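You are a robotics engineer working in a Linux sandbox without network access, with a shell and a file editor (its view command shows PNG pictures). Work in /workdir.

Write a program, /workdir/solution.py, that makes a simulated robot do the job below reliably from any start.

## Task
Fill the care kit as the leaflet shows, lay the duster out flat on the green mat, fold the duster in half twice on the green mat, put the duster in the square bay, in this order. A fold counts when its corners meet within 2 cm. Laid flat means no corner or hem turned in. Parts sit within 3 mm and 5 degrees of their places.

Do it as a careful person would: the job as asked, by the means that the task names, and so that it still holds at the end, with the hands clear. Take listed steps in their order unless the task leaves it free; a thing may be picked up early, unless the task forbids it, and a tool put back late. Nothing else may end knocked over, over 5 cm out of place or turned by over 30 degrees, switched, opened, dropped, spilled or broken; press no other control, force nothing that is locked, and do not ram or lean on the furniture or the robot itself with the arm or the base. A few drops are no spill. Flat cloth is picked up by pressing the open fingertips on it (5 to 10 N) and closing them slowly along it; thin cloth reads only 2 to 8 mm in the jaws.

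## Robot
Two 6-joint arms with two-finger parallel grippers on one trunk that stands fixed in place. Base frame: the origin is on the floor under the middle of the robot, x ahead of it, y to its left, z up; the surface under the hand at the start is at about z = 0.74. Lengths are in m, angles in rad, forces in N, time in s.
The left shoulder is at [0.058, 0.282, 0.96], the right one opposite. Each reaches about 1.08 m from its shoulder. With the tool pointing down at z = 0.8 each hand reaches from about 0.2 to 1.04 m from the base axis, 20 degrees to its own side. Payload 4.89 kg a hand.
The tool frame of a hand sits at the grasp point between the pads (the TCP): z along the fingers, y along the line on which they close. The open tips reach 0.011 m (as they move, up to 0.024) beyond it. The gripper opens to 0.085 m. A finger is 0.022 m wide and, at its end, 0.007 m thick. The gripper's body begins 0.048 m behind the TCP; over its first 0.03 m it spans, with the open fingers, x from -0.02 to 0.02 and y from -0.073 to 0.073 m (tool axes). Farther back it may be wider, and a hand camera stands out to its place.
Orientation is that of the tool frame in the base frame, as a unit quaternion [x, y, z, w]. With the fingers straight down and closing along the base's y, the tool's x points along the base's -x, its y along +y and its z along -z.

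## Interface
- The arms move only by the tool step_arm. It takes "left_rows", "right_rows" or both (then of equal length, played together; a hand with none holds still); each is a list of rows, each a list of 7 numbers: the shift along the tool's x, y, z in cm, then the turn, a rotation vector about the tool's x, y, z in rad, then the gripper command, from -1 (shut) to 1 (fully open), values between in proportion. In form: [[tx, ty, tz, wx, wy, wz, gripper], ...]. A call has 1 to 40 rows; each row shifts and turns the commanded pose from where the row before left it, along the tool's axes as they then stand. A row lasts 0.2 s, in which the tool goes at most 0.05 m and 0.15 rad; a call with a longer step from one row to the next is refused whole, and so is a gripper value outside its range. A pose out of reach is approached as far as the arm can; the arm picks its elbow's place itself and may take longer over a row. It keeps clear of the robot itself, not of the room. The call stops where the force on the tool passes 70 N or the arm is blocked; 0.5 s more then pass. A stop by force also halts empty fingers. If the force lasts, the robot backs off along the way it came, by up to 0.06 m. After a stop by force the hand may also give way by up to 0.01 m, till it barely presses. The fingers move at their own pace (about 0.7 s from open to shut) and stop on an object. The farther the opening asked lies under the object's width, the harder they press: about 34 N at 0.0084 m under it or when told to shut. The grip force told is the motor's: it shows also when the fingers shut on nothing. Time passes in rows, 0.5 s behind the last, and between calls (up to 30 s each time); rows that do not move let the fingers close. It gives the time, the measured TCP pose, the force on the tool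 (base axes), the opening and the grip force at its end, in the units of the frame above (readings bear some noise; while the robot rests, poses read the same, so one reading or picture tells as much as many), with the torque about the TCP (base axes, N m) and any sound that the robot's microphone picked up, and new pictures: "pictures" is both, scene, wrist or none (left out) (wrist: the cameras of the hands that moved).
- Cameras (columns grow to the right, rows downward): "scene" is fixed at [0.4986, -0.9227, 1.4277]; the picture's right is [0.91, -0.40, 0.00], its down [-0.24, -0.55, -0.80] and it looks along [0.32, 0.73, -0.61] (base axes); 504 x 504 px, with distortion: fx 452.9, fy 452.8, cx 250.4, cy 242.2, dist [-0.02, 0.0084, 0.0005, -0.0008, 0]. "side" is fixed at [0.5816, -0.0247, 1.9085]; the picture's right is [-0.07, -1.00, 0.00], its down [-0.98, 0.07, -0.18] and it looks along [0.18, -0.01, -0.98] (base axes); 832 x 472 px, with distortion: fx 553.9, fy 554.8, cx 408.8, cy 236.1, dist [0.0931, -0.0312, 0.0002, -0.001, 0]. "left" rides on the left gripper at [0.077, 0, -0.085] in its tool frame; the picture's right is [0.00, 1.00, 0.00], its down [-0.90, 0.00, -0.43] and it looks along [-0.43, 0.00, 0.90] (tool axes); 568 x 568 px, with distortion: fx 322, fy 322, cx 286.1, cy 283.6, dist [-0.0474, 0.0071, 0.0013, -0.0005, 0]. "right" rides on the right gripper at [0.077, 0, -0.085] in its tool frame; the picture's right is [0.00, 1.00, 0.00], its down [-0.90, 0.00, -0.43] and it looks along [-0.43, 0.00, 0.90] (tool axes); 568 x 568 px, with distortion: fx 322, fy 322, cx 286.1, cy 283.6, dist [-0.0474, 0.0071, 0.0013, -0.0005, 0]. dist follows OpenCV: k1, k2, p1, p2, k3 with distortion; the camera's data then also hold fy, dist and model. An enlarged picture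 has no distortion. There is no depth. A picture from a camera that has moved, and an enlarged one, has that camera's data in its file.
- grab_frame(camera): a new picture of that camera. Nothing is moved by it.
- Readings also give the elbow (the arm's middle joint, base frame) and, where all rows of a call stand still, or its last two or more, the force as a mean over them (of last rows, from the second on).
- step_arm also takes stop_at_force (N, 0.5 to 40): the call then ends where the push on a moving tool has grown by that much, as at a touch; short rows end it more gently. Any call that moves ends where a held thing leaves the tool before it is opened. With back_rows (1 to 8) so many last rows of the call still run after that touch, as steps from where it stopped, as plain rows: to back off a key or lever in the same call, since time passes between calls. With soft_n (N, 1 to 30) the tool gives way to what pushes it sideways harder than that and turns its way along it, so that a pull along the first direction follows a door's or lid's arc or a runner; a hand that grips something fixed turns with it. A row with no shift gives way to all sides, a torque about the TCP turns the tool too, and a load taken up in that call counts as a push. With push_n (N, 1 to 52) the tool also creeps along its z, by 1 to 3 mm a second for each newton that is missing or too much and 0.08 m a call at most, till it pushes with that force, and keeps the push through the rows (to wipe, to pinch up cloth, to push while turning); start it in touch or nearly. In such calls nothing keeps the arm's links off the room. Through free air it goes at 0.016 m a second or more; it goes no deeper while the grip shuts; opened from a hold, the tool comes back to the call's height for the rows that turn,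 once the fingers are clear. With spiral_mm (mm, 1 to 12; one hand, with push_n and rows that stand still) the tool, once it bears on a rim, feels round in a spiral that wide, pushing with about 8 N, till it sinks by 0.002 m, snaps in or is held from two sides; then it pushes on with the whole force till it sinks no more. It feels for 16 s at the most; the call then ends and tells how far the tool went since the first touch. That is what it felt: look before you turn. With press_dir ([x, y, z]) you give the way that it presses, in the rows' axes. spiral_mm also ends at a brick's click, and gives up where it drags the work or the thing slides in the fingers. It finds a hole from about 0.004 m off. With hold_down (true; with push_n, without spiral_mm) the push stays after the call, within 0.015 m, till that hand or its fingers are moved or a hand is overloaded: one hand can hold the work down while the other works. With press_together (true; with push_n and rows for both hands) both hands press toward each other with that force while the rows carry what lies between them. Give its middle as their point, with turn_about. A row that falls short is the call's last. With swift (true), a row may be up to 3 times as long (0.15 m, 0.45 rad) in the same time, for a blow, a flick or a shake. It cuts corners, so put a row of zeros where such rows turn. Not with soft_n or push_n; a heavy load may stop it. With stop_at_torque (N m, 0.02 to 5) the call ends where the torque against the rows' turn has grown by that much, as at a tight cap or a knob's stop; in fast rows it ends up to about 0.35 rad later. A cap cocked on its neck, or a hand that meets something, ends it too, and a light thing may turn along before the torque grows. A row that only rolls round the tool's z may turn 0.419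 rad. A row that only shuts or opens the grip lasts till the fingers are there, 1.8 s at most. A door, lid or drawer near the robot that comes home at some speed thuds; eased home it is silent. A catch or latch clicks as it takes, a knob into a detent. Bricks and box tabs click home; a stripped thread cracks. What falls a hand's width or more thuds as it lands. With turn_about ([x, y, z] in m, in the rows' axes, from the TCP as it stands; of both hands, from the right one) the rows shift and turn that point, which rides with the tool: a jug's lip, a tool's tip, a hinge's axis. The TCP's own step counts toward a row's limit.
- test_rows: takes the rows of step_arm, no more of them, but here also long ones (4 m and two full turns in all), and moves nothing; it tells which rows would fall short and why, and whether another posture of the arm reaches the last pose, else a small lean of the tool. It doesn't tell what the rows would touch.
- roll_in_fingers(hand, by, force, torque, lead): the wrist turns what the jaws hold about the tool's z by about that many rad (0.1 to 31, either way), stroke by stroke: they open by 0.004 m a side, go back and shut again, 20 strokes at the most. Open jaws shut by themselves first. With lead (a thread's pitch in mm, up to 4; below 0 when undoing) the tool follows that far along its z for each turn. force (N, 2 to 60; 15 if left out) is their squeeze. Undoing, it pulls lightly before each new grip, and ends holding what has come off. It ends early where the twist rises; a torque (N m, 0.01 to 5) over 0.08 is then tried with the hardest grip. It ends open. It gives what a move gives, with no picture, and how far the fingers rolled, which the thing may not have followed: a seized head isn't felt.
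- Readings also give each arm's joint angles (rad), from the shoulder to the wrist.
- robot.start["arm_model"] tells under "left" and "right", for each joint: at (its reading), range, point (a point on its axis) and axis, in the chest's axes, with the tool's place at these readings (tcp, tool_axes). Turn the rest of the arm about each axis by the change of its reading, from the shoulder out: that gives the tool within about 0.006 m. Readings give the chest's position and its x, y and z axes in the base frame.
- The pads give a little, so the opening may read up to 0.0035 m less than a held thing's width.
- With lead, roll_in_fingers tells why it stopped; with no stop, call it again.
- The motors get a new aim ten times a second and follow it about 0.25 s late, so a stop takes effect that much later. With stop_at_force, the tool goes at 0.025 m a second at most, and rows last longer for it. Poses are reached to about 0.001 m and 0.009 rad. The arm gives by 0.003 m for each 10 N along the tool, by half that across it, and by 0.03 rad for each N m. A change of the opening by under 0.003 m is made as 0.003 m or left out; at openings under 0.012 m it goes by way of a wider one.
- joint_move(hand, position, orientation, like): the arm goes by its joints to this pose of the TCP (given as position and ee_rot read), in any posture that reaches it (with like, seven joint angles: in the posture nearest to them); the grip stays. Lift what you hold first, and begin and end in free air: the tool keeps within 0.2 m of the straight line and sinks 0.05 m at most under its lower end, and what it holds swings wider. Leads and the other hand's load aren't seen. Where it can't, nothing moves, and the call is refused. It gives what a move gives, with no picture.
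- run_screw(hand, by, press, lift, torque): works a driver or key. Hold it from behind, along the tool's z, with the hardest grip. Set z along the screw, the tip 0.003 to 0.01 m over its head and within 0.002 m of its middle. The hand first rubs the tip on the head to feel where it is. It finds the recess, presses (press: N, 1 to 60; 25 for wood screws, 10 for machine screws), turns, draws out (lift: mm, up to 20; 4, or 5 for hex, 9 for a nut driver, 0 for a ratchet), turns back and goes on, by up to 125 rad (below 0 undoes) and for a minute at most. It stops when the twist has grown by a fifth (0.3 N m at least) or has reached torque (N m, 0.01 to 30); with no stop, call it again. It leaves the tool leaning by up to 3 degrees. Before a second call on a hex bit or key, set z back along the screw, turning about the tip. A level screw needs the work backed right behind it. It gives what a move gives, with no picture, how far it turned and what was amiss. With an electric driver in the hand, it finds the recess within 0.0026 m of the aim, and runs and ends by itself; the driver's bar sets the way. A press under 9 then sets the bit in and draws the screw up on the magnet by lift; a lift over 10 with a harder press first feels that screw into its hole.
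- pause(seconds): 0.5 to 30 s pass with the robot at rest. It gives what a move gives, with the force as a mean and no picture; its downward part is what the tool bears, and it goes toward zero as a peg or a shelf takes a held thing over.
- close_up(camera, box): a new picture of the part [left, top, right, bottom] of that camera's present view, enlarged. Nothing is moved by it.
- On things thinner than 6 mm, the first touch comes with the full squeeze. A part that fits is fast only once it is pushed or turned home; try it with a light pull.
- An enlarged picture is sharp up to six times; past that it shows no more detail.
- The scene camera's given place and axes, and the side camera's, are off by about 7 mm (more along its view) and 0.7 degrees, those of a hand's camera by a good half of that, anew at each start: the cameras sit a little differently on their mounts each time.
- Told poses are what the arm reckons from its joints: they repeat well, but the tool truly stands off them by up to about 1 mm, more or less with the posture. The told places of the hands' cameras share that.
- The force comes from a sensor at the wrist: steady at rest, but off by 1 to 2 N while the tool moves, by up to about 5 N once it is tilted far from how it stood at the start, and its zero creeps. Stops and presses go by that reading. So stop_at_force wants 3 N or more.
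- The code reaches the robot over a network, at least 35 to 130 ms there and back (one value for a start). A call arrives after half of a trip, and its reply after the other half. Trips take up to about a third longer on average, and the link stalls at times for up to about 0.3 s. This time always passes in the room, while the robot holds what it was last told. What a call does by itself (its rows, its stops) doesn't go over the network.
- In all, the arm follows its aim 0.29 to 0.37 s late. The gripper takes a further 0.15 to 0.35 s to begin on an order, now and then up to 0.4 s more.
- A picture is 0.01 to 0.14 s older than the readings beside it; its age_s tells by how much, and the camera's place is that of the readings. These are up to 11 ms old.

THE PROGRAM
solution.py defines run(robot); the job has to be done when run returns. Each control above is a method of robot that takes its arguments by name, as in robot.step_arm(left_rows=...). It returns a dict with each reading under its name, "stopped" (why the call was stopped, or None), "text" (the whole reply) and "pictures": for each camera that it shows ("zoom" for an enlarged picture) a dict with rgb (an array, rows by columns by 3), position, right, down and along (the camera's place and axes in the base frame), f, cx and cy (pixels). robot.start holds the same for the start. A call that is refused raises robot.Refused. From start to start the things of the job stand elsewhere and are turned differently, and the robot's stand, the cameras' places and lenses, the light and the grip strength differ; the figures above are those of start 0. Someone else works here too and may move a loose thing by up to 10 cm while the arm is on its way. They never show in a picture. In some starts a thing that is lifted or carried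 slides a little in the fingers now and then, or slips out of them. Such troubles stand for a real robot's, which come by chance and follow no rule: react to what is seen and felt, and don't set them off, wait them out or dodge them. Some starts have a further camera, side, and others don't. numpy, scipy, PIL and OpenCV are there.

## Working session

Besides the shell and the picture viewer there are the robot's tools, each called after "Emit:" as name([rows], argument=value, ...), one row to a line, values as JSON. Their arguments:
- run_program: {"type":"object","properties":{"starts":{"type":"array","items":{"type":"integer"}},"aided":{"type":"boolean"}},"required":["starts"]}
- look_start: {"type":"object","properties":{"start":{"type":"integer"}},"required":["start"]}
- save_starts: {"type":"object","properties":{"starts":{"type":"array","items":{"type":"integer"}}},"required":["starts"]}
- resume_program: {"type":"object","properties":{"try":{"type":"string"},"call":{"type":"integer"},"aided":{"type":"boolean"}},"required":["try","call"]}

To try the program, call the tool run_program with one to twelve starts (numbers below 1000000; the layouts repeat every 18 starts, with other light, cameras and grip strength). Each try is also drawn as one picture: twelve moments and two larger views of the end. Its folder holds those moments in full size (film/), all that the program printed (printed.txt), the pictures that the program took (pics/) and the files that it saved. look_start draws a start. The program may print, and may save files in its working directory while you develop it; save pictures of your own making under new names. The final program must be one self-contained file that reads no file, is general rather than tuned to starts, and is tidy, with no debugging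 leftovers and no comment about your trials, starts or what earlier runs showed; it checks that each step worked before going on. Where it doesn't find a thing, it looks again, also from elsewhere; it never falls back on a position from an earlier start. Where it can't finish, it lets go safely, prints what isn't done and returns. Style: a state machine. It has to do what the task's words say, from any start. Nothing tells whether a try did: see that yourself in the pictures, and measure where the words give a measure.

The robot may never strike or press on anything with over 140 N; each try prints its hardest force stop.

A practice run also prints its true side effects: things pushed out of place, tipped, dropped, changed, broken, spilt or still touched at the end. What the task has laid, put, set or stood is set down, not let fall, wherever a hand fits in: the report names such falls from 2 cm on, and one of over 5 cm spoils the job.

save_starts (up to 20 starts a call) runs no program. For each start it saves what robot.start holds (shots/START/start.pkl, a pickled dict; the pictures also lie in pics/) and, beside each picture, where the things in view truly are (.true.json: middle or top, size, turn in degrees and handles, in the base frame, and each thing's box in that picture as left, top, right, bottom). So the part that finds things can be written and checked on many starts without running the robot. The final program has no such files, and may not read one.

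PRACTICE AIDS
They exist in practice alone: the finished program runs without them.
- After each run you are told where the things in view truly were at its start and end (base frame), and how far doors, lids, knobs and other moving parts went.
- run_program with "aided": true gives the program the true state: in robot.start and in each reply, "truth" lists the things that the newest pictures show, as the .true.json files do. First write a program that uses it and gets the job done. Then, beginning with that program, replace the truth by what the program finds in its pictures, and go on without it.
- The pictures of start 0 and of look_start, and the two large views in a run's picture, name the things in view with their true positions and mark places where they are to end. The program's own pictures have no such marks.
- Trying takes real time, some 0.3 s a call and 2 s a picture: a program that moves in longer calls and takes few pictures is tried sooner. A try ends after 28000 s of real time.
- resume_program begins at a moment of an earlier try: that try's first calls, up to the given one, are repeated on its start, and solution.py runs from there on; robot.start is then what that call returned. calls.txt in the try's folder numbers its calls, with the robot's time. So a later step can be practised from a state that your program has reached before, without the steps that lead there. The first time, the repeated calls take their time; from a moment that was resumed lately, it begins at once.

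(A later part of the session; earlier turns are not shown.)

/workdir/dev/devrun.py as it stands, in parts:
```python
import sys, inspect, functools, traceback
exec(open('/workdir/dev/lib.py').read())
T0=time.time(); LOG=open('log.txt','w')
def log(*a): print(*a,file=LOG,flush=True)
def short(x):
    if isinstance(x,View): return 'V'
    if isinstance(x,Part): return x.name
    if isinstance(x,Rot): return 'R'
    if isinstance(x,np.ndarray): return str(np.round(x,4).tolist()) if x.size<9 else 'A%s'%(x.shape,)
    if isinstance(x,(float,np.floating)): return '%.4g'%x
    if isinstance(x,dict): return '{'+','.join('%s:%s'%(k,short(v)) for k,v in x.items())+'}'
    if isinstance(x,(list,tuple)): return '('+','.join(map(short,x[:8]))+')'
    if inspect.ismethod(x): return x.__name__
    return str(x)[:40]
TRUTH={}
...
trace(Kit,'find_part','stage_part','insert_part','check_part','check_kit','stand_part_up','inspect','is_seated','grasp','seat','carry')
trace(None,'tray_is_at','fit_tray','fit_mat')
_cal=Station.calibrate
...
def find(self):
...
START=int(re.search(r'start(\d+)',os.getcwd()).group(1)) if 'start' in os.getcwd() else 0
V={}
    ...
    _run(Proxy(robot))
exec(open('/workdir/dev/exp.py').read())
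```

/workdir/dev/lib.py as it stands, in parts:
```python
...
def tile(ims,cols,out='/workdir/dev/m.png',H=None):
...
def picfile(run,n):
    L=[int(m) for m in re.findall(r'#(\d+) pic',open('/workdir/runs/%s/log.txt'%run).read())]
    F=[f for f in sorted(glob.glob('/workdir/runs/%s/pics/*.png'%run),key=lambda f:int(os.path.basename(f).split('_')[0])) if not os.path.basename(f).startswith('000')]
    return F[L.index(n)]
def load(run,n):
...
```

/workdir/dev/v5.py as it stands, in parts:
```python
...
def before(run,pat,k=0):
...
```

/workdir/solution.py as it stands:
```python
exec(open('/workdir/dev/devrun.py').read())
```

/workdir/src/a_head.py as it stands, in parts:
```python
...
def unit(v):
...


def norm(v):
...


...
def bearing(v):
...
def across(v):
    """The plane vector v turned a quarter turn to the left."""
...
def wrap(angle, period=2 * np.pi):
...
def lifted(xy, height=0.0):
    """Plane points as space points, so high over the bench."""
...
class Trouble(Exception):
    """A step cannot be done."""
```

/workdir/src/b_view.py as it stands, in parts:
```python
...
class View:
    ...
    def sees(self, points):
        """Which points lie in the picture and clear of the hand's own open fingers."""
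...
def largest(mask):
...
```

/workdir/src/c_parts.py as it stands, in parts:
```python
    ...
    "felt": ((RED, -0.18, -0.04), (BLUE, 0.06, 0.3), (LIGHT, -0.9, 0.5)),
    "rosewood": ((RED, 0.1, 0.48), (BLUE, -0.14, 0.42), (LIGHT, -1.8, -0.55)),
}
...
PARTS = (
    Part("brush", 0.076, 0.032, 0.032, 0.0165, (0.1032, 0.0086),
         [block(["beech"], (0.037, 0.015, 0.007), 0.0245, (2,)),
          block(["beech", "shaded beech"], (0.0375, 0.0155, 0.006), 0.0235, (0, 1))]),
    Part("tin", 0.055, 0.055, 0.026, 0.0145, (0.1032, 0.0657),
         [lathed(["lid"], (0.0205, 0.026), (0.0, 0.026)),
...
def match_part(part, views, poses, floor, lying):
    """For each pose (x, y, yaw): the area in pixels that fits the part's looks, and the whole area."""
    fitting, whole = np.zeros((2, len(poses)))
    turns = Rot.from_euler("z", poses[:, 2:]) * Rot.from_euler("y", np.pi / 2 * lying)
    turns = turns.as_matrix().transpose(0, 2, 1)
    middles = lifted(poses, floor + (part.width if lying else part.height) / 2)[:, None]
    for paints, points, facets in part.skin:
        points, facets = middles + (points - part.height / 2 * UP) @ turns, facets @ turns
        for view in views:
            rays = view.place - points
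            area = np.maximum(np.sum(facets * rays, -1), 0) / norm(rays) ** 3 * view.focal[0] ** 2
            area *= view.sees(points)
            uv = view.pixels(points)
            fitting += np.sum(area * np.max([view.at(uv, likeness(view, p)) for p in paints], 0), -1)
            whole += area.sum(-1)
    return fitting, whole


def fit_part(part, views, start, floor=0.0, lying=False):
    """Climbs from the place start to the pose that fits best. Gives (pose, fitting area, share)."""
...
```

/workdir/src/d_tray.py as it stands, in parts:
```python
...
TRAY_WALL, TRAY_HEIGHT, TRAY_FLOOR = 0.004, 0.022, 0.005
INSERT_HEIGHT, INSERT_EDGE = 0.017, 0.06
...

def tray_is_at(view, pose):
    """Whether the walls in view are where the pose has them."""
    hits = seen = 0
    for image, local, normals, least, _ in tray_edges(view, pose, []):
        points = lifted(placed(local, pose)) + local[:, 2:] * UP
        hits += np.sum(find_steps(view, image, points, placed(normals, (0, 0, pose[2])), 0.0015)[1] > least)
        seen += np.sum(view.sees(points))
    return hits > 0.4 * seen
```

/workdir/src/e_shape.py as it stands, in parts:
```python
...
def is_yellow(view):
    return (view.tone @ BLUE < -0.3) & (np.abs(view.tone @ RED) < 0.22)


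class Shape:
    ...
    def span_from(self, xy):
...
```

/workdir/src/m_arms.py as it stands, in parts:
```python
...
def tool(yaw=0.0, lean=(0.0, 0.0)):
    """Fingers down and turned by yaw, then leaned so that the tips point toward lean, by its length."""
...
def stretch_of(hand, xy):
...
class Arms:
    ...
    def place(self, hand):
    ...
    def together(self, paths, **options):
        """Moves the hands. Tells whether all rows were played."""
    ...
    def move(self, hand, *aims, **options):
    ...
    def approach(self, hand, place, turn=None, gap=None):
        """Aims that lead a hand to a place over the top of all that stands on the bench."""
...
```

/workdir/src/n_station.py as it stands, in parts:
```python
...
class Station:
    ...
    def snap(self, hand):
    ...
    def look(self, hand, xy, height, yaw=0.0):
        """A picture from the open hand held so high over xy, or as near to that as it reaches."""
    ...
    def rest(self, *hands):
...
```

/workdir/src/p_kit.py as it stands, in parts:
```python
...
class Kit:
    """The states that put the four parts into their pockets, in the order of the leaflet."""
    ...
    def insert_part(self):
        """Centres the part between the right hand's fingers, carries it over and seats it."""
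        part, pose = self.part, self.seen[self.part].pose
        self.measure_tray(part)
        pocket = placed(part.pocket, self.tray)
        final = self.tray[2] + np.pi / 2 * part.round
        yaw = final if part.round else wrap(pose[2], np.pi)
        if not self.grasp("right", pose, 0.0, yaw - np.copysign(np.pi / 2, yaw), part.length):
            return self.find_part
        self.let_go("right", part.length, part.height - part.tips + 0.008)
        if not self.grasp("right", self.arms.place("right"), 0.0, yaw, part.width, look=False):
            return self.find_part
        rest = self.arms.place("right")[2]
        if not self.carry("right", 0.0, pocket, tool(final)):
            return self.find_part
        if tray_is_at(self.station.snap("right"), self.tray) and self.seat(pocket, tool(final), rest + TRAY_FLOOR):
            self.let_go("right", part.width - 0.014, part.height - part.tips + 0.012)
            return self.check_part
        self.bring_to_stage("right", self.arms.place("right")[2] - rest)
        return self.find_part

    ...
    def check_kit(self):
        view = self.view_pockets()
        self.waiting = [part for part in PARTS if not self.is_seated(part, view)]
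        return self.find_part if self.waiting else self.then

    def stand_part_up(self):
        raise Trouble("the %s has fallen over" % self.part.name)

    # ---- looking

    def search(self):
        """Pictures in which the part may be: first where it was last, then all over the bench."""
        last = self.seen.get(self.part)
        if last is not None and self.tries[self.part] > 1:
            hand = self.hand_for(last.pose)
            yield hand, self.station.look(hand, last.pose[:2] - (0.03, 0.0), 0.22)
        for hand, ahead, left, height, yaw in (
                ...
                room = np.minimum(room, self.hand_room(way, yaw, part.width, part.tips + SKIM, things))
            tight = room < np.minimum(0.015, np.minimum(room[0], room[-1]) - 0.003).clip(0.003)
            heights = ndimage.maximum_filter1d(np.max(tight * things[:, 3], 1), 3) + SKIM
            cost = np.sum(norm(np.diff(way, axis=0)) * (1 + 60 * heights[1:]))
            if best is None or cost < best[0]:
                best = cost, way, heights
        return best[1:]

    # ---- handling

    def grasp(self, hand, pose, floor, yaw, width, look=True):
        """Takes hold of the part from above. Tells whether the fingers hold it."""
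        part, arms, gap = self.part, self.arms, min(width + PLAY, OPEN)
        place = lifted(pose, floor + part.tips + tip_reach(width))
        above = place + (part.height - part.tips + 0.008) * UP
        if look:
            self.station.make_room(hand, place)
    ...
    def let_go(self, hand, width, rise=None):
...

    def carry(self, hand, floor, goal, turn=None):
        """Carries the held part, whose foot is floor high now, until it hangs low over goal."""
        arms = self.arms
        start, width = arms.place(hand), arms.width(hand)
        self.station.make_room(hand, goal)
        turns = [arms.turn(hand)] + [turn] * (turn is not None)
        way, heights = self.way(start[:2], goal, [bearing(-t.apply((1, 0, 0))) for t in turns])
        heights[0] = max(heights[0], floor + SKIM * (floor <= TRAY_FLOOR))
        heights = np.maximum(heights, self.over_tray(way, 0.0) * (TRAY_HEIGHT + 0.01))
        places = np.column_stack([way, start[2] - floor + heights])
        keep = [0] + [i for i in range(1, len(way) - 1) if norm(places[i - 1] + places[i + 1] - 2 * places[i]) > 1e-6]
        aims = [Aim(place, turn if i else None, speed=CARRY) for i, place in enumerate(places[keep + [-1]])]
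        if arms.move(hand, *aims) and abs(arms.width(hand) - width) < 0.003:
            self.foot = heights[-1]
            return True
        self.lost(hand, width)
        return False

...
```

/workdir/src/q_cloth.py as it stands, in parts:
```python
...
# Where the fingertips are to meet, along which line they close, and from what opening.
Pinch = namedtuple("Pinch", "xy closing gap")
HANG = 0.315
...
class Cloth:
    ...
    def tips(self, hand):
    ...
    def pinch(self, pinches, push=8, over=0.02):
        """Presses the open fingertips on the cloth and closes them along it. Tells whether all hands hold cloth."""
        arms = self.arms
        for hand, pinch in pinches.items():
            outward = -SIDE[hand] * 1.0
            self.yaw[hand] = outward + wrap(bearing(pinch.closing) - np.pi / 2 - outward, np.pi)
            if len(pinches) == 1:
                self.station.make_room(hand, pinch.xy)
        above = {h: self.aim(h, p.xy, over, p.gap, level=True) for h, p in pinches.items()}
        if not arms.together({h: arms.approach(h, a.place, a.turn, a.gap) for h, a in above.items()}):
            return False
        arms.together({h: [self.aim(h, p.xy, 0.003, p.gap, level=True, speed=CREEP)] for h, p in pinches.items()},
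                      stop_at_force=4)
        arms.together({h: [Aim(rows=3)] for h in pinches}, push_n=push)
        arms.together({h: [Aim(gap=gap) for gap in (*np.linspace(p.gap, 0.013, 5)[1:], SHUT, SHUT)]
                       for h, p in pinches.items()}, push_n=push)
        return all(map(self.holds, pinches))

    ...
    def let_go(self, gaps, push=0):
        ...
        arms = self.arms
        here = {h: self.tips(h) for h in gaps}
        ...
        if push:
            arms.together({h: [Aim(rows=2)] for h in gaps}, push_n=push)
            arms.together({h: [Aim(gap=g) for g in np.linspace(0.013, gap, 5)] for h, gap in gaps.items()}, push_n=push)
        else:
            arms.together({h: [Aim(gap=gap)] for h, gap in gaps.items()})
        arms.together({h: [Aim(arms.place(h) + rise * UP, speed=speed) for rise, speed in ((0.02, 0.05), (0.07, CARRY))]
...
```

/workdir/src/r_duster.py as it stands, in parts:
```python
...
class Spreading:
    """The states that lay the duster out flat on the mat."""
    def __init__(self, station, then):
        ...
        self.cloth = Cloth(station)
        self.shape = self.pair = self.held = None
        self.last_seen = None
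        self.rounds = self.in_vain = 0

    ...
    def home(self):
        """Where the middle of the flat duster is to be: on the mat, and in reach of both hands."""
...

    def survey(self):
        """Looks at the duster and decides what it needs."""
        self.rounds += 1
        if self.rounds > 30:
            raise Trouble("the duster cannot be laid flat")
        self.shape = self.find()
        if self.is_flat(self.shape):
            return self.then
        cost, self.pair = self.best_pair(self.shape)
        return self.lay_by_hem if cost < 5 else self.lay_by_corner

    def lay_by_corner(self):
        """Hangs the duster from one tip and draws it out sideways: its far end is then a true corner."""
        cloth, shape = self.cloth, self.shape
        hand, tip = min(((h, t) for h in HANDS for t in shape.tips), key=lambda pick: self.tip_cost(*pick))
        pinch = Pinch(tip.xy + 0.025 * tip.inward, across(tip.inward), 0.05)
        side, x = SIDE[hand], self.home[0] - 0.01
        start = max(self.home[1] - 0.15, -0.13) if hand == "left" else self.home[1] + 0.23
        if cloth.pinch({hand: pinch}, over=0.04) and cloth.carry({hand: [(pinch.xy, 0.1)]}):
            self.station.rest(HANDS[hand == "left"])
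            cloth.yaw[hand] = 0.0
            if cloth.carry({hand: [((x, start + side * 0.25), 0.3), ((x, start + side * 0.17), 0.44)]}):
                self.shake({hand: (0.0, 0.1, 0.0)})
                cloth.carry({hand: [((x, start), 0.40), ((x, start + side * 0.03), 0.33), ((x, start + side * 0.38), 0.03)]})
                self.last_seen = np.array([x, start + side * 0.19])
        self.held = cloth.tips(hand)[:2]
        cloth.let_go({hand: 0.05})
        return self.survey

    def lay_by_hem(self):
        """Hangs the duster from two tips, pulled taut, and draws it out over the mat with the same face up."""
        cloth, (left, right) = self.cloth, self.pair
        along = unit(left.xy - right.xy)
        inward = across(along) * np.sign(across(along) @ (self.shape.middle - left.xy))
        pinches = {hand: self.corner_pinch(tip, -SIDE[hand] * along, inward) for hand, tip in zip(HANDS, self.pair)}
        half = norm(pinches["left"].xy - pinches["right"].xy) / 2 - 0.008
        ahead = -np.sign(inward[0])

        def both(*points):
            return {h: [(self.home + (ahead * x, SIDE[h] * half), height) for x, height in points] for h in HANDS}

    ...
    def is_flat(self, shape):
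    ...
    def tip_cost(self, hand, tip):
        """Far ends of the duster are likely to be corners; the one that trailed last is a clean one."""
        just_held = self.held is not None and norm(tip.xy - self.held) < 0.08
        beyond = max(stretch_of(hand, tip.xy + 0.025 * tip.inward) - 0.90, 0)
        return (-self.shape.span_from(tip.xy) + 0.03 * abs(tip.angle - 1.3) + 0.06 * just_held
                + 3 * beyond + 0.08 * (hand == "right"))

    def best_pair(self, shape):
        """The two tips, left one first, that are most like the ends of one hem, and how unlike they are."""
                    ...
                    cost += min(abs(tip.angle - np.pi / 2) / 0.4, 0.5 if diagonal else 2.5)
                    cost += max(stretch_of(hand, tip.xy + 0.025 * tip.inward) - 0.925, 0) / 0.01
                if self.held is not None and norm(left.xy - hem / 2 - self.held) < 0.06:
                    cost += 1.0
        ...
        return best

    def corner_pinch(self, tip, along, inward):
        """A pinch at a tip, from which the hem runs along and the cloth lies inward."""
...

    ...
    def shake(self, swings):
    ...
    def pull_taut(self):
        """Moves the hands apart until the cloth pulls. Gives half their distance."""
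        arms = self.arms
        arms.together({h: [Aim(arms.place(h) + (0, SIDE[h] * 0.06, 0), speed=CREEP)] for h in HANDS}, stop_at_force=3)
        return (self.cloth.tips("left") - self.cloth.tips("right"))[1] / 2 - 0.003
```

View /workdir/dev/m.png

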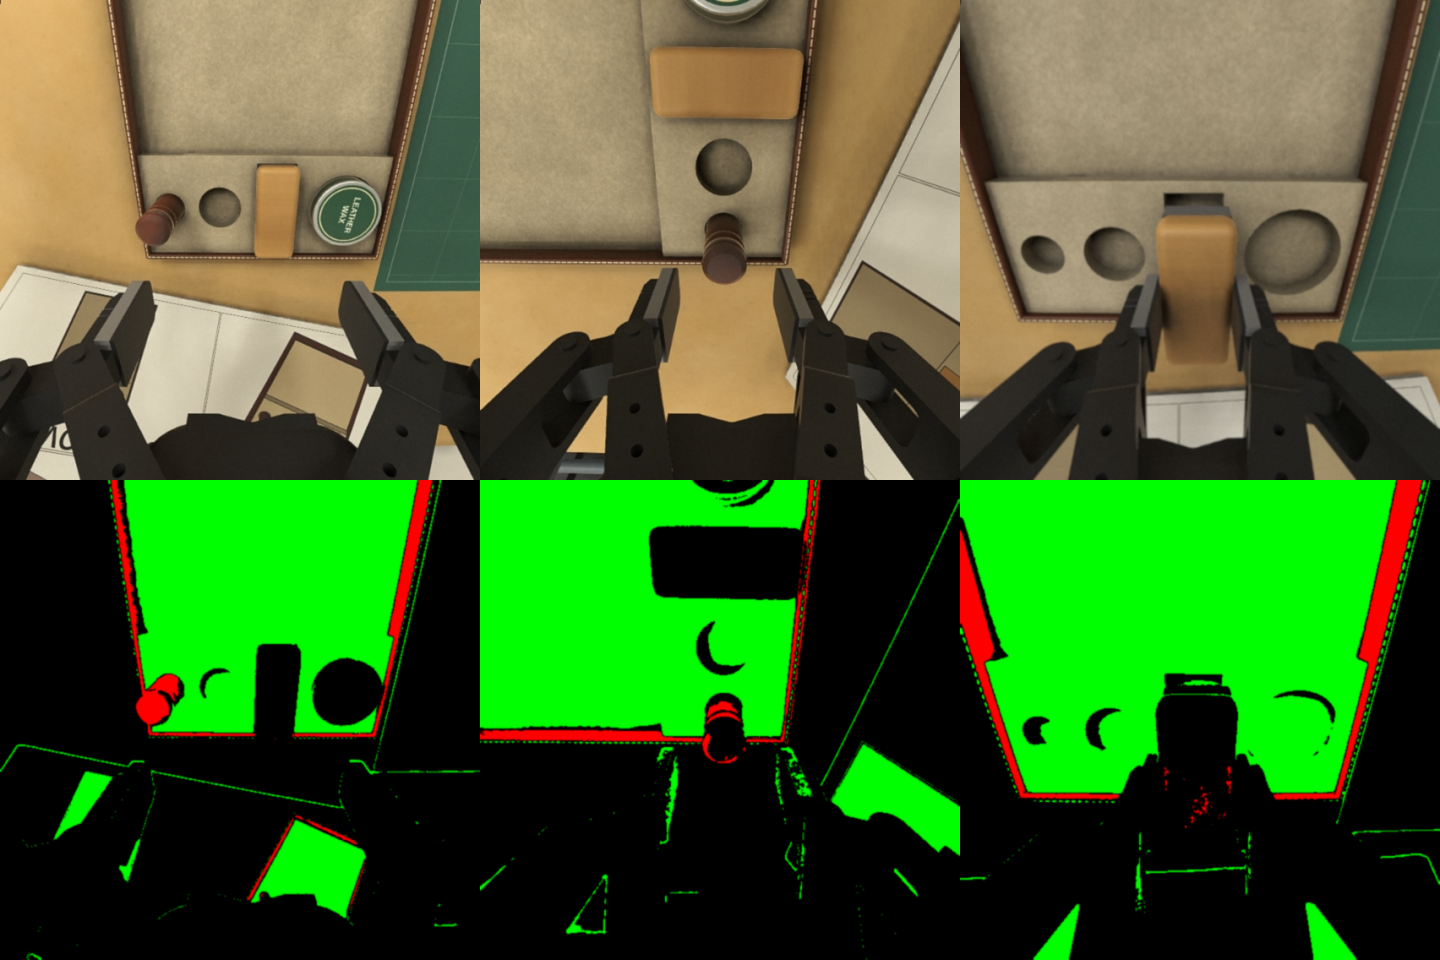

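```bash
cd /workdir && cat > dev/v7.py <<'E'
exec(open('/workdir/dev/lib.py').read())
v=load('017_start0',152); print('slicker close',[v.tone[int(y*568/480),int((x-480)*568/480)].round(2).tolist() for x,y in ((724,262),(724,235),(715,245))])
def shapepic(run,k):
    t=open('/workdir/runs/%s/log.txt'%run).read(); t=t[:t.index('SHAPE %d '%k)]
    return int(re.findall(r'#(\d+) pic',t)[-1])
ims=[];ms=[]
for run,k in (('017_start48',0),('017_start1',0),('017_start63',0),('017_start21',0)):
    v=load(run,shapepic(run,k)); y=is_yellow(v); r,c=np.nonzero(largest(y)); r,c=int(r.mean()),int(c.mean())
    s=np.s_[max(r-100,0):r+100,c-120:c+120]; up=lambda a:cv2.resize(a[s].astype(np.float32),None,fx=2,fy=2,interpolation=cv2.INTER_CUBIC)
    ims.append(up(v.rgb)); ms.append(up(np.dstack([y*255,128+v.tone[...,0]*600,128+v.tone[...,1]*150])))
tile(ims+ms,4)
E
python dev/v7.py
```

```text
slicker close [[0.05000000074505806, 0.3400000035762787, -0.8999999761581421], [0.18000000715255737, 0.05000000074505806, -1.5], [0.05000000074505806, 0.20999999344348907, -1.1699999570846558]]
```

View /workdir/dev/m.png

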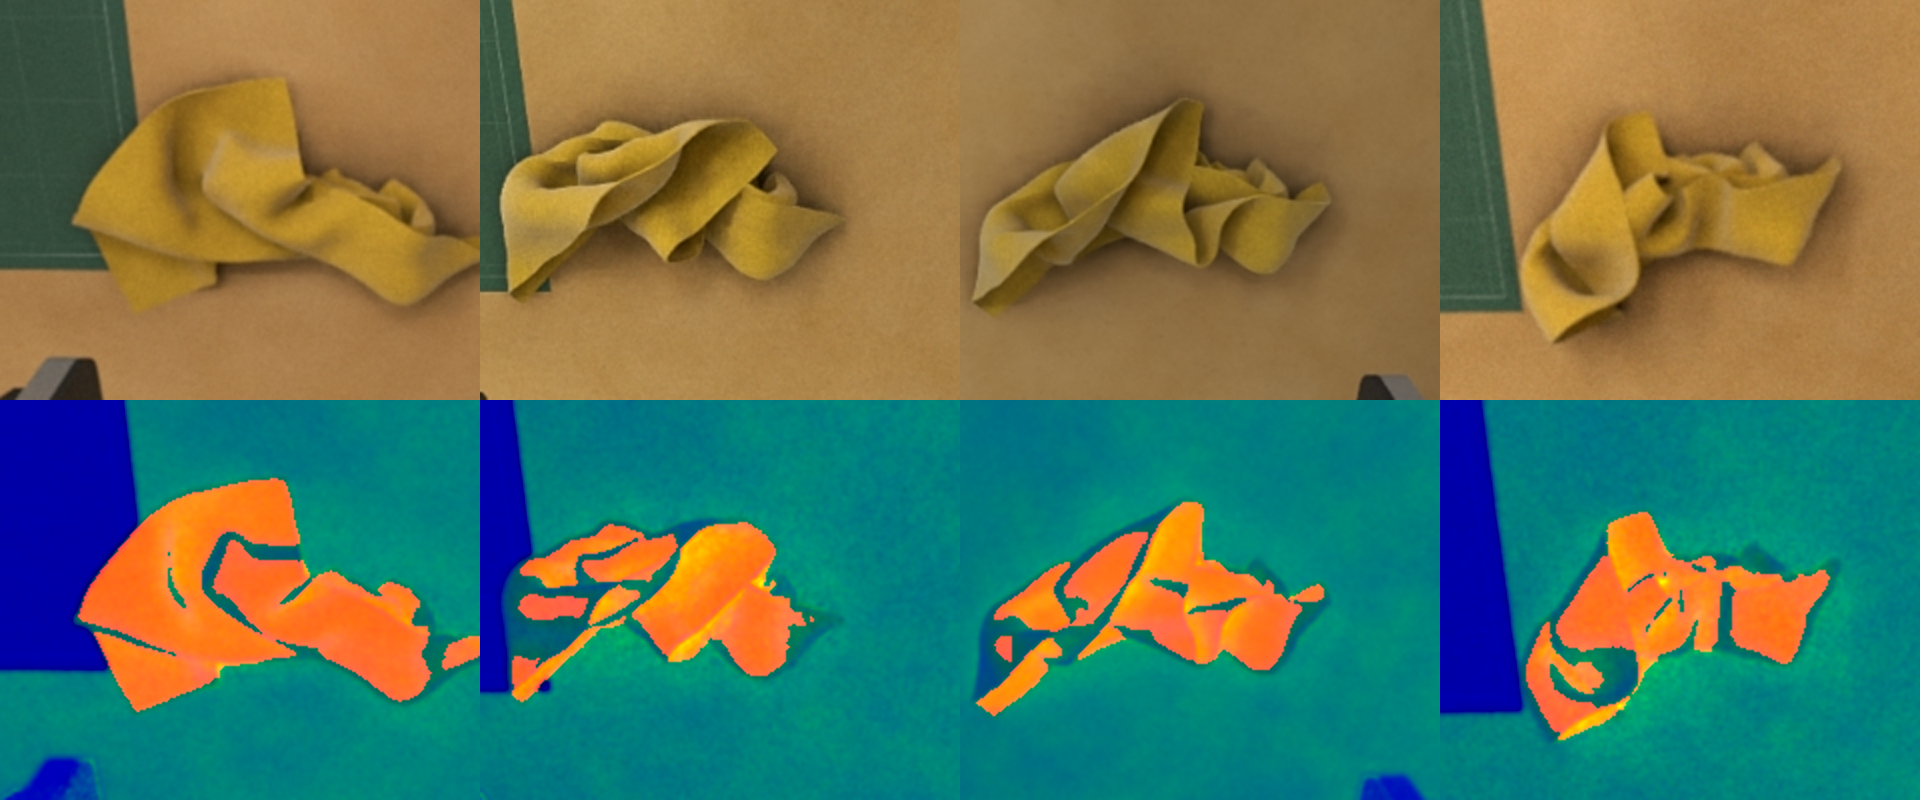

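```bash
cd /workdir && python - <<'E'
def sub(p,*pairs):
    s=open(p).read()
    for a,b in pairs:
        assert a in s,(p,a); s=s.replace(a,b)
    open(p,'w').write(s)
sub('src/e_shape.py',('''    return (view.tone @ BLUE < -0.3) & (np.abs(view.tone @ RED) < 0.22)''',
'''    red, blue = view.tone @ RED, view.tone @ BLUE
    return (red + 0.3 * blue < -0.07) & (blue < 0.04) & (red > -0.26) & (red < 0.17)'''))
sub('src/c_parts.py',('"rosewood": ((RED, 0.1, 0.48), (BLUE, -0.14, 0.42)','"rosewood": ((RED + 0.3 * BLUE, 0.09, 0.55), (BLUE, -0.14, 0.42)'),
('area *= view.sees(points)','area *= view.sees(points) & (points[..., 2] > BENCH_Z + INSERT_HEIGHT * (floor > 0))'))
s=open('src/d_tray.py').read(); open('src/d_tray.py','w').write(s[:s.index('\n\ndef tray_is_at')])
sub('src/p_kit.py',('tray_is_at(self.station.snap("right"), self.tray) and ',''))
sub('dev/devrun.py',("'tray_is_at',",""))
sub('src/q_cloth.py',('''        arms.together({h: [Aim(rows=3)] for h in pinches}, push_n=push)
        arms.together({h: [Aim(gap=gap) for gap in (*np.linspace(p.gap, 0.013, 5)[1:], SHUT, SHUT)]
                       for h, p in pinches.items()}, push_n=push)
''','''        arms.together({h: [Aim(rows=2)] for h in pinches}, push_n=push)
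        arms.together({h: self.stroke(h, p, p.gap, 0.013) + [Aim(gap=SHUT, rows=2)] for h, p in pinches.items()}, push_n=push)
'''),
('''    def carry(self''','''    def stroke(self, hand, pinch, first, last):
        """Aims that change the opening slowly, the hand following so that the finger on the inner side stays."""
        shift = np.append(pinch.stay * (first - last) / 2 * pinch.closing, 0.0)
        return [Aim(self.arms.place(hand) + share * shift, gap=first + share * (last - first))
                for share in (0.25, 0.5, 0.75, 1.0)]

    def carry(self'''),
('"xy closing gap")','"xy closing gap stay", defaults=(0.05,))'),
('''            arms.together({h: [Aim(gap=g) for g in np.linspace(0.013, gap, 5)] for h, gap in gaps.items()}, push_n=push)
''','''            arms.together({h: self.stroke(h, p, 0.008, p.gap + V.get('wider', 0.01)) + [Aim()] for h, p in gaps.items()}, push_n=push)
'''),
('{h: [Aim(gap=gap)] for h, gap in gaps.items()}','{h: [Aim(gap=p.gap)] for h, p in gaps.items()}'))
s=open('src/r_duster.py').read()
a=s.index('    def survey'); b=s.index('    # ---- looking')
s=s[:a]+'''    def survey(self):
        """Looks at the duster and decides what it needs."""
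        self.rounds += 1
        if self.rounds > 30:
            raise Trouble("the duster cannot be laid flat")
        before, self.shape = self.shape, self.find()
        if self.is_flat(self.shape):
            return self.then
        stuck = self.last == "hem" and self.shape.area < min(before.area + 0.04, 0.7)
        cost, self.pair = self.best_pair(self.shape)
        return self.lay_by_hem if cost < 5.5 and not stuck else self.lay_by_corner

    def lay_by_corner(self):
        """Hangs the duster from one tip and draws it out sideways: its far end is then a true corner."""
        cloth, shape = self.cloth, self.shape
        hand, tip = min(((h, t) for h in HANDS for t in shape.tips), key=lambda pick: self.tip_cost(*pick))
        pinch = self.nip(tip)
        side, x = SIDE[hand], self.home[0] - 0.01
        start = max(self.home[1] - 0.11, -0.13) if hand == "left" else self.home[1] + 0.25
        self.last = None
        if cloth.pinch({hand: pinch}, over=0.04) and cloth.carry({hand: [(pinch.xy, 0.1)]}):
            self.station.rest(HANDS[hand == "left"])
            cloth.yaw[hand] = 0.0
            if cloth.carry({hand: [((x, start + side * 0.25), 0.3), ((x, start + side * 0.17), 0.44)]}):
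                self.shake({hand: (0.0, 0.1, 0.0)})
                if cloth.carry({hand: [((x, start), 0.40), ((x, start + side * 0.03), 0.33), ((x, start + side * 0.38), 0.02)]}):
                    self.last = "corner"
                self.last_seen = np.array([x, start + side * 0.19])
        self.held = cloth.tips(hand)[:2]
        cloth.let_go({hand: pinch})
        return self.survey

    def lay_by_hem(self):
        """Hangs the duster from two tips, pulled taut, and draws it out over the mat with the same face up."""
        cloth, (left, right) = self.cloth, self.pair
        along = unit(left.xy - right.xy)
        inward = across(along) * np.sign(across(along) @ (self.shape.middle - left.xy))
        square = [abs(tip.angle - np.pi / 2) < 0.45 and tip.inward @ unit(inward - SIDE[hand] * along) > 0.93
                  for hand, tip in zip(HANDS, self.pair)]
        clean = all(square) and abs(norm(left.xy - right.xy) - DUSTER_SIDE) < 0.012
        pinches = {hand: self.hem_pinch(tip.xy, -SIDE[hand] * along, inward) if clean else self.nip(tip)
                   for hand, tip in zip(HANDS, self.pair)}
        half = norm(pinches["left"].xy - pinches["right"].xy) / 2 - (0.001 if clean else 0.008)
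        ahead = -np.sign(inward[0])
        middle = self.home + (0.0, 0.0 if clean else 0.03 - 0.15 * self.station.mat[1])

        def both(*points):
            return {h: [(middle + (ahead * x, SIDE[h] * half), height) for x, height in points] for h in HANDS}

        push, self.last = 0, None
        if cloth.pinch(pinches) and cloth.carry({h: [(p.xy, 0.08)] for h, p in pinches.items()}):
            cloth.yaw = {h: -SIDE[h] * np.pi / 2 if clean else
                         cloth.yaw[h] + wrap(np.pi / 2 - bearing(along)) for h in HANDS}
            if cloth.carry(both((0.0, 0.25), (-0.10, HANG))):
                half = half if clean else self.pull_taut()
                middle = middle + (0.0, max(half - 0.15, 0))
                if cloth.carry(both((-0.16, HANG - 0.02), (-0.15, HANG - 0.05), (0.07, 0.05), (0.11, 0.012))):
                    push, self.last, self.last_seen = V.get('release', 4), "hem", middle
                    if clean:
                        pinches = {h: p._replace(closing=np.array([-ahead, 0.0])) for h, p in pinches.items()}
        self.held = (cloth.tips("left") + cloth.tips("right"))[:2] / 2
        cloth.let_go(pinches, push * clean)
        return self.survey

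'''+s[b:]
s=s.replace('''        just_held = self.held is not None and norm(tip.xy - self.held) < 0.08
        beyond = max(stretch_of(hand, tip.xy + 0.025 * tip.inward) - 0.90, 0)
        return (-self.shape.span_from(tip.xy) + 0.03 * abs(tip.angle - 1.3) + 0.06 * just_held
                + 3 * beyond + 0.08 * (hand == "right"))
''','''        far = norm(tip.xy - self.held) if self.last == "corner" else self.shape.span_from(tip.xy)
        beyond = max(stretch_of(hand, tip.xy + 0.012 * tip.inward) - 0.912, 0)
        return 0.05 * max(tip.angle - 1.6, 0) - far + 3 * beyond + 0.08 * (hand == "right")
''')
a=s.index('    def corner_pinch'); b=s.index('    # ---- handling')
s=s[:a]+'''    def nip(self, tip):
        """A small pinch that takes a tip and little else."""
        return Pinch(tip.xy + V.get('nip', 0.013) * tip.inward, tip.inward, V.get('nipgap', 0.04))

    def hem_pinch(self, corner, along, inward):
        """A pinch at a flat corner, from which the hem runs along and the cloth lies inward."""
        gap = V.get('gap', 0.036)
        return Pinch(corner + V.get('along', 0.012) * along + (gap / 2 + V.get('inset', 0.006)) * inward, inward, gap, 1.0)

'''+s[b:]
s=s.replace('(0, SIDE[h] * 0.06, 0), speed=CREEP)','(0, SIDE[h] * 0.05, 0), speed=CREEP / 2)').replace('self.shape = self.pair = self.held = None','self.shape = self.pair = self.held = self.last = None').replace('self.rounds = self.in_vain = 0','self.rounds = 0')
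s=s.replace('''tip.xy + 0.025 * tip.inward) - 0.925, 0) / 0.01
''','''tip.xy + 0.015 * tip.inward) - 0.925, 0) / 0.01
                    cost += max(self.station.mat[1] - 0.18 - tip.xy[1], 0) / 0.005
''')
open('src/r_duster.py','w').write(s)
sub('dev/devrun.py',("def short(x):\n","def short(x):\n    if isinstance(x,Shape): return 'S'\n"))
E
cat >> dev/devrun.py <<'E'
E
python - <<'E'
p='/workdir/dev/devrun.py'; s=open(p).read()
s=s.replace("exec(open('/workdir/dev/exp.py').read())","""def skip_kit():
    def find_part(self):
        st=self.station; c=st.mat[1]; k=0; st.look('left',(0.7,c+0.33),0.3)
        for name,w in (('tin',.055),('brush',.032),('bottle',.034),('slicker',.024)):
            t=TRUTH[name]; xy=np.array(t['centre'][:2])
            if xy[1]<c+0.42 and xy[0]>0.65 or xy[1]<c+0.25:
                yaw=wrap(np.radians(t.get('yaw',t.get('turn',0))),np.pi) if name=='brush' else 0
                to=np.array([0.62+0.07*k,c+0.62]); k+=1
                self.arms.move('left',*self.arms.approach('left',lifted(xy,0.04),tool(yaw),min(w+0.025,OPEN)),Aim(gap=w-0.01))
                self.arms.move('left',*self.arms.approach('left',lifted(to,0.042),tool(1.57)),Aim(gap=OPEN),Aim(lifted(to,CLEAR)))
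        return self.then
    Kit.find_part=find_part
exec(open('/workdir/dev/exp.py').read())""")
open(p,'w').write(s)
E
cat > dev/exp.py <<'E'
skip_kit()
V.update([dict(),dict(release=0),dict(gap=0.03,inset=0.0,nip=0.01,nipgap=0.035),dict(gap=0.045,inset=-0.008,along=0.014,nip=0.018,nipgap=0.05)][START//18%4])
_sv=Spreading.survey
def survey(self):
    if self.rounds>=7: self.find(); return None
    return _sv(self)
Spreading.survey=survey
E
cat shots/0/pics/000_side.true.json | head -c 500; python dev/v7.py; python -c "
import os; os.chdir('/tmp'); exec(open('/workdir/dev/devrun.py').read()); print('ok')
for run,n in (('017_start0',146),('017_start0',152)): print(fit_part(PARTS[2],[load(run,n)],np.array((0.8838,-0.4996)),TRAY_FLOOR))"; timeout 500 python dev/t_parts.py | tail -8
```

```text
{"time_s": 0.0, "things": [{"name": "wax tin", "centre": [0.717, 0.124, 0.753], "size": [0.055, 0.055, 0.026], "yaw": -7.0, "tilt": 0, "foot_top_z": [0.74, 0.766], "box": [317, 264, 346, 292]}, {"name": "horsehair brush", "centre": [0.655, 0.313, 0.756], "size": [0.032, 0.076, 0.032], "yaw": 100.0, "tilt": 0, "foot_top_z": [0.74, 0.772], "box": [226, 295, 252, 335]}, {"name": "balm bottle", "centre": [0.783, 0.352, 0.779], "size": [0.034, 0.034, 0.078], "yaw": 119.0, "tilt": 0, "foot_top_z": [0.slicker close [[0.05000000074505806, 0.3400000035762787, -0.8999999761581421], [0.18000000715255737, 0.05000000074505806, -1.5], [0.05000000074505806, 0.20999999344348907, -1.1699999570846558]]
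ok
(array([ 0.8841, -0.5009,  0.    ]), np.float64(1771.6210743457439), np.float64(0.8922231001337446))
(array([ 0.8842, -0.5015,  0.    ]), np.float64(2801.5987960159973), np.float64(0.8270103218678945))
_start7 brush   (1,0.91,1438) | close [-0.5  1.3] 0.97 0.4 both 0.96/7408 lying 1.00/2769 0.1s
_start7 tin     (1,0.92,590) | close [0.7 0.8] 0.92  both 0.92/4538 lying 0.64/1442 0.1s
_start7 slicker (1,0.85,529) | close [0.9 1.7] 0.84  both 0.84/2425 lying 0.49/2078 0.1s
_start7 bottle  (2,0.67,704) | close [2.3 1.1] 0.79  both 0.76/3784 lying 0.43/3106 0.2s
_start8 brush   (0,0.92,1478) | close [0.1 1. ] 0.96 0.4 both 0.95/7304 lying 1.00/2806 0.2s
_start8 tin     (0,0.92,1035) | close [0.4 1.2] 0.91  both 0.91/4895 lying 0.50/832 0.1s
_start8 slicker (1,0.90,405) | close [0.6 1.3] 0.87  both 0.88/2377 lying 0.51/2192 0.1s
_start8 bottle  (3,0.68,736) | close [2.  1.1] 0.81  both 0.77/3770 lying 0.42/2989 0.2s
```

View /workdir/dev/m.png

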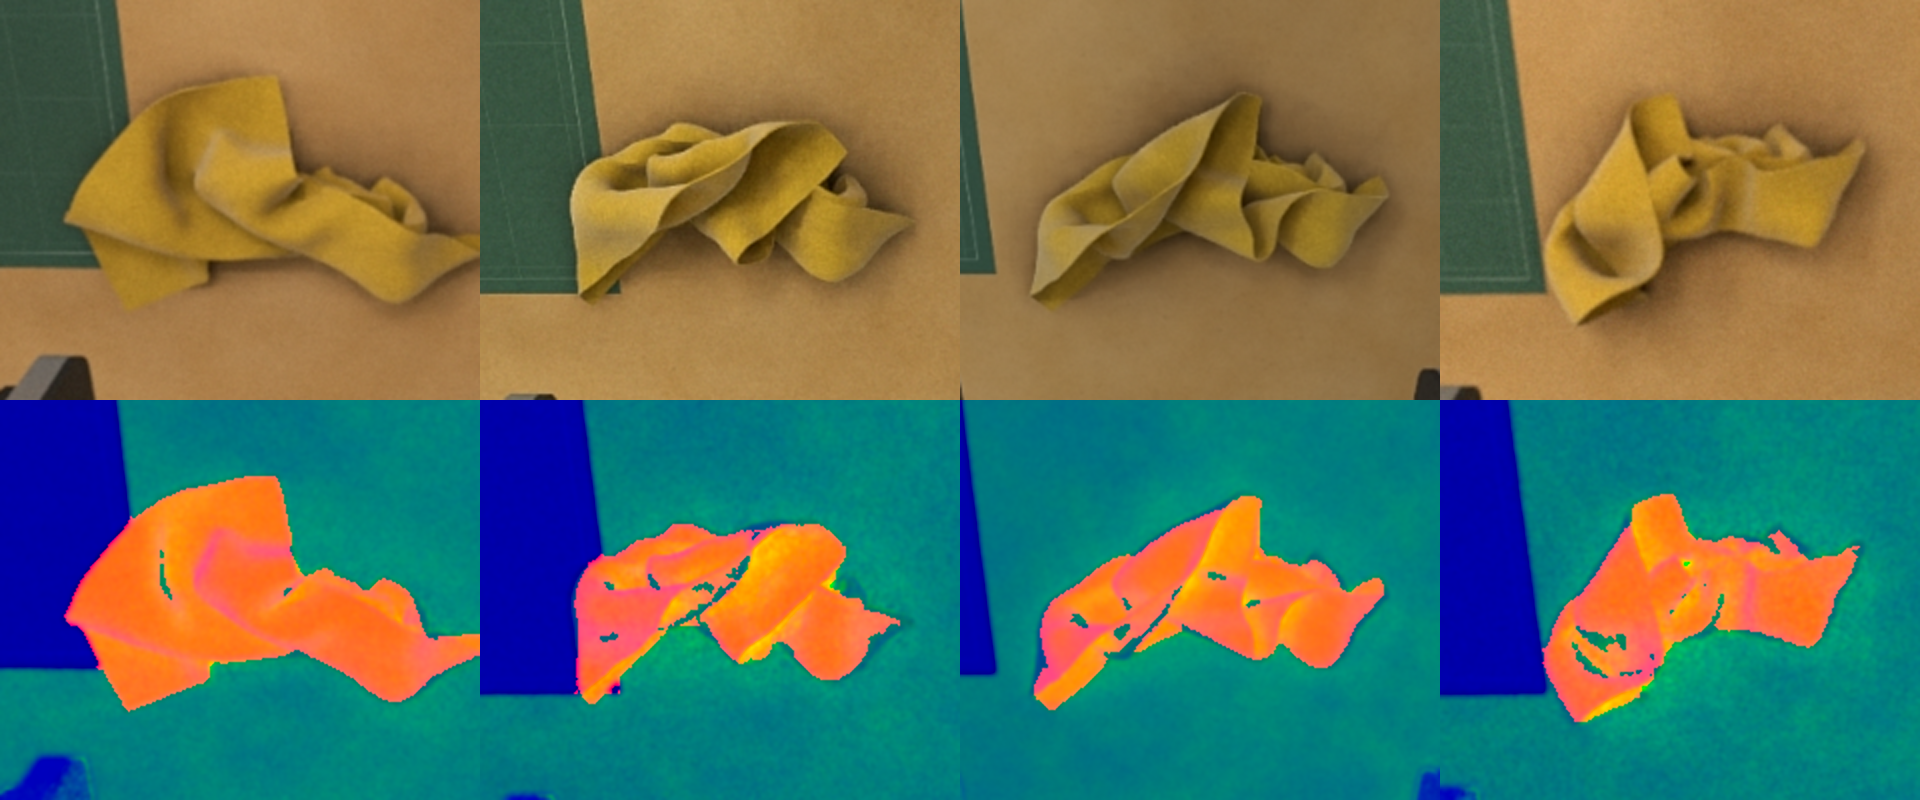

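```bash
cd /workdir && sed -i "s/wrap(np.radians(t.get('yaw',t.get('turn',0))),np.pi)/wrap(np.radians(t['yaw']-90),np.pi)/" dev/devrun.py
```

```text
(no output)
```

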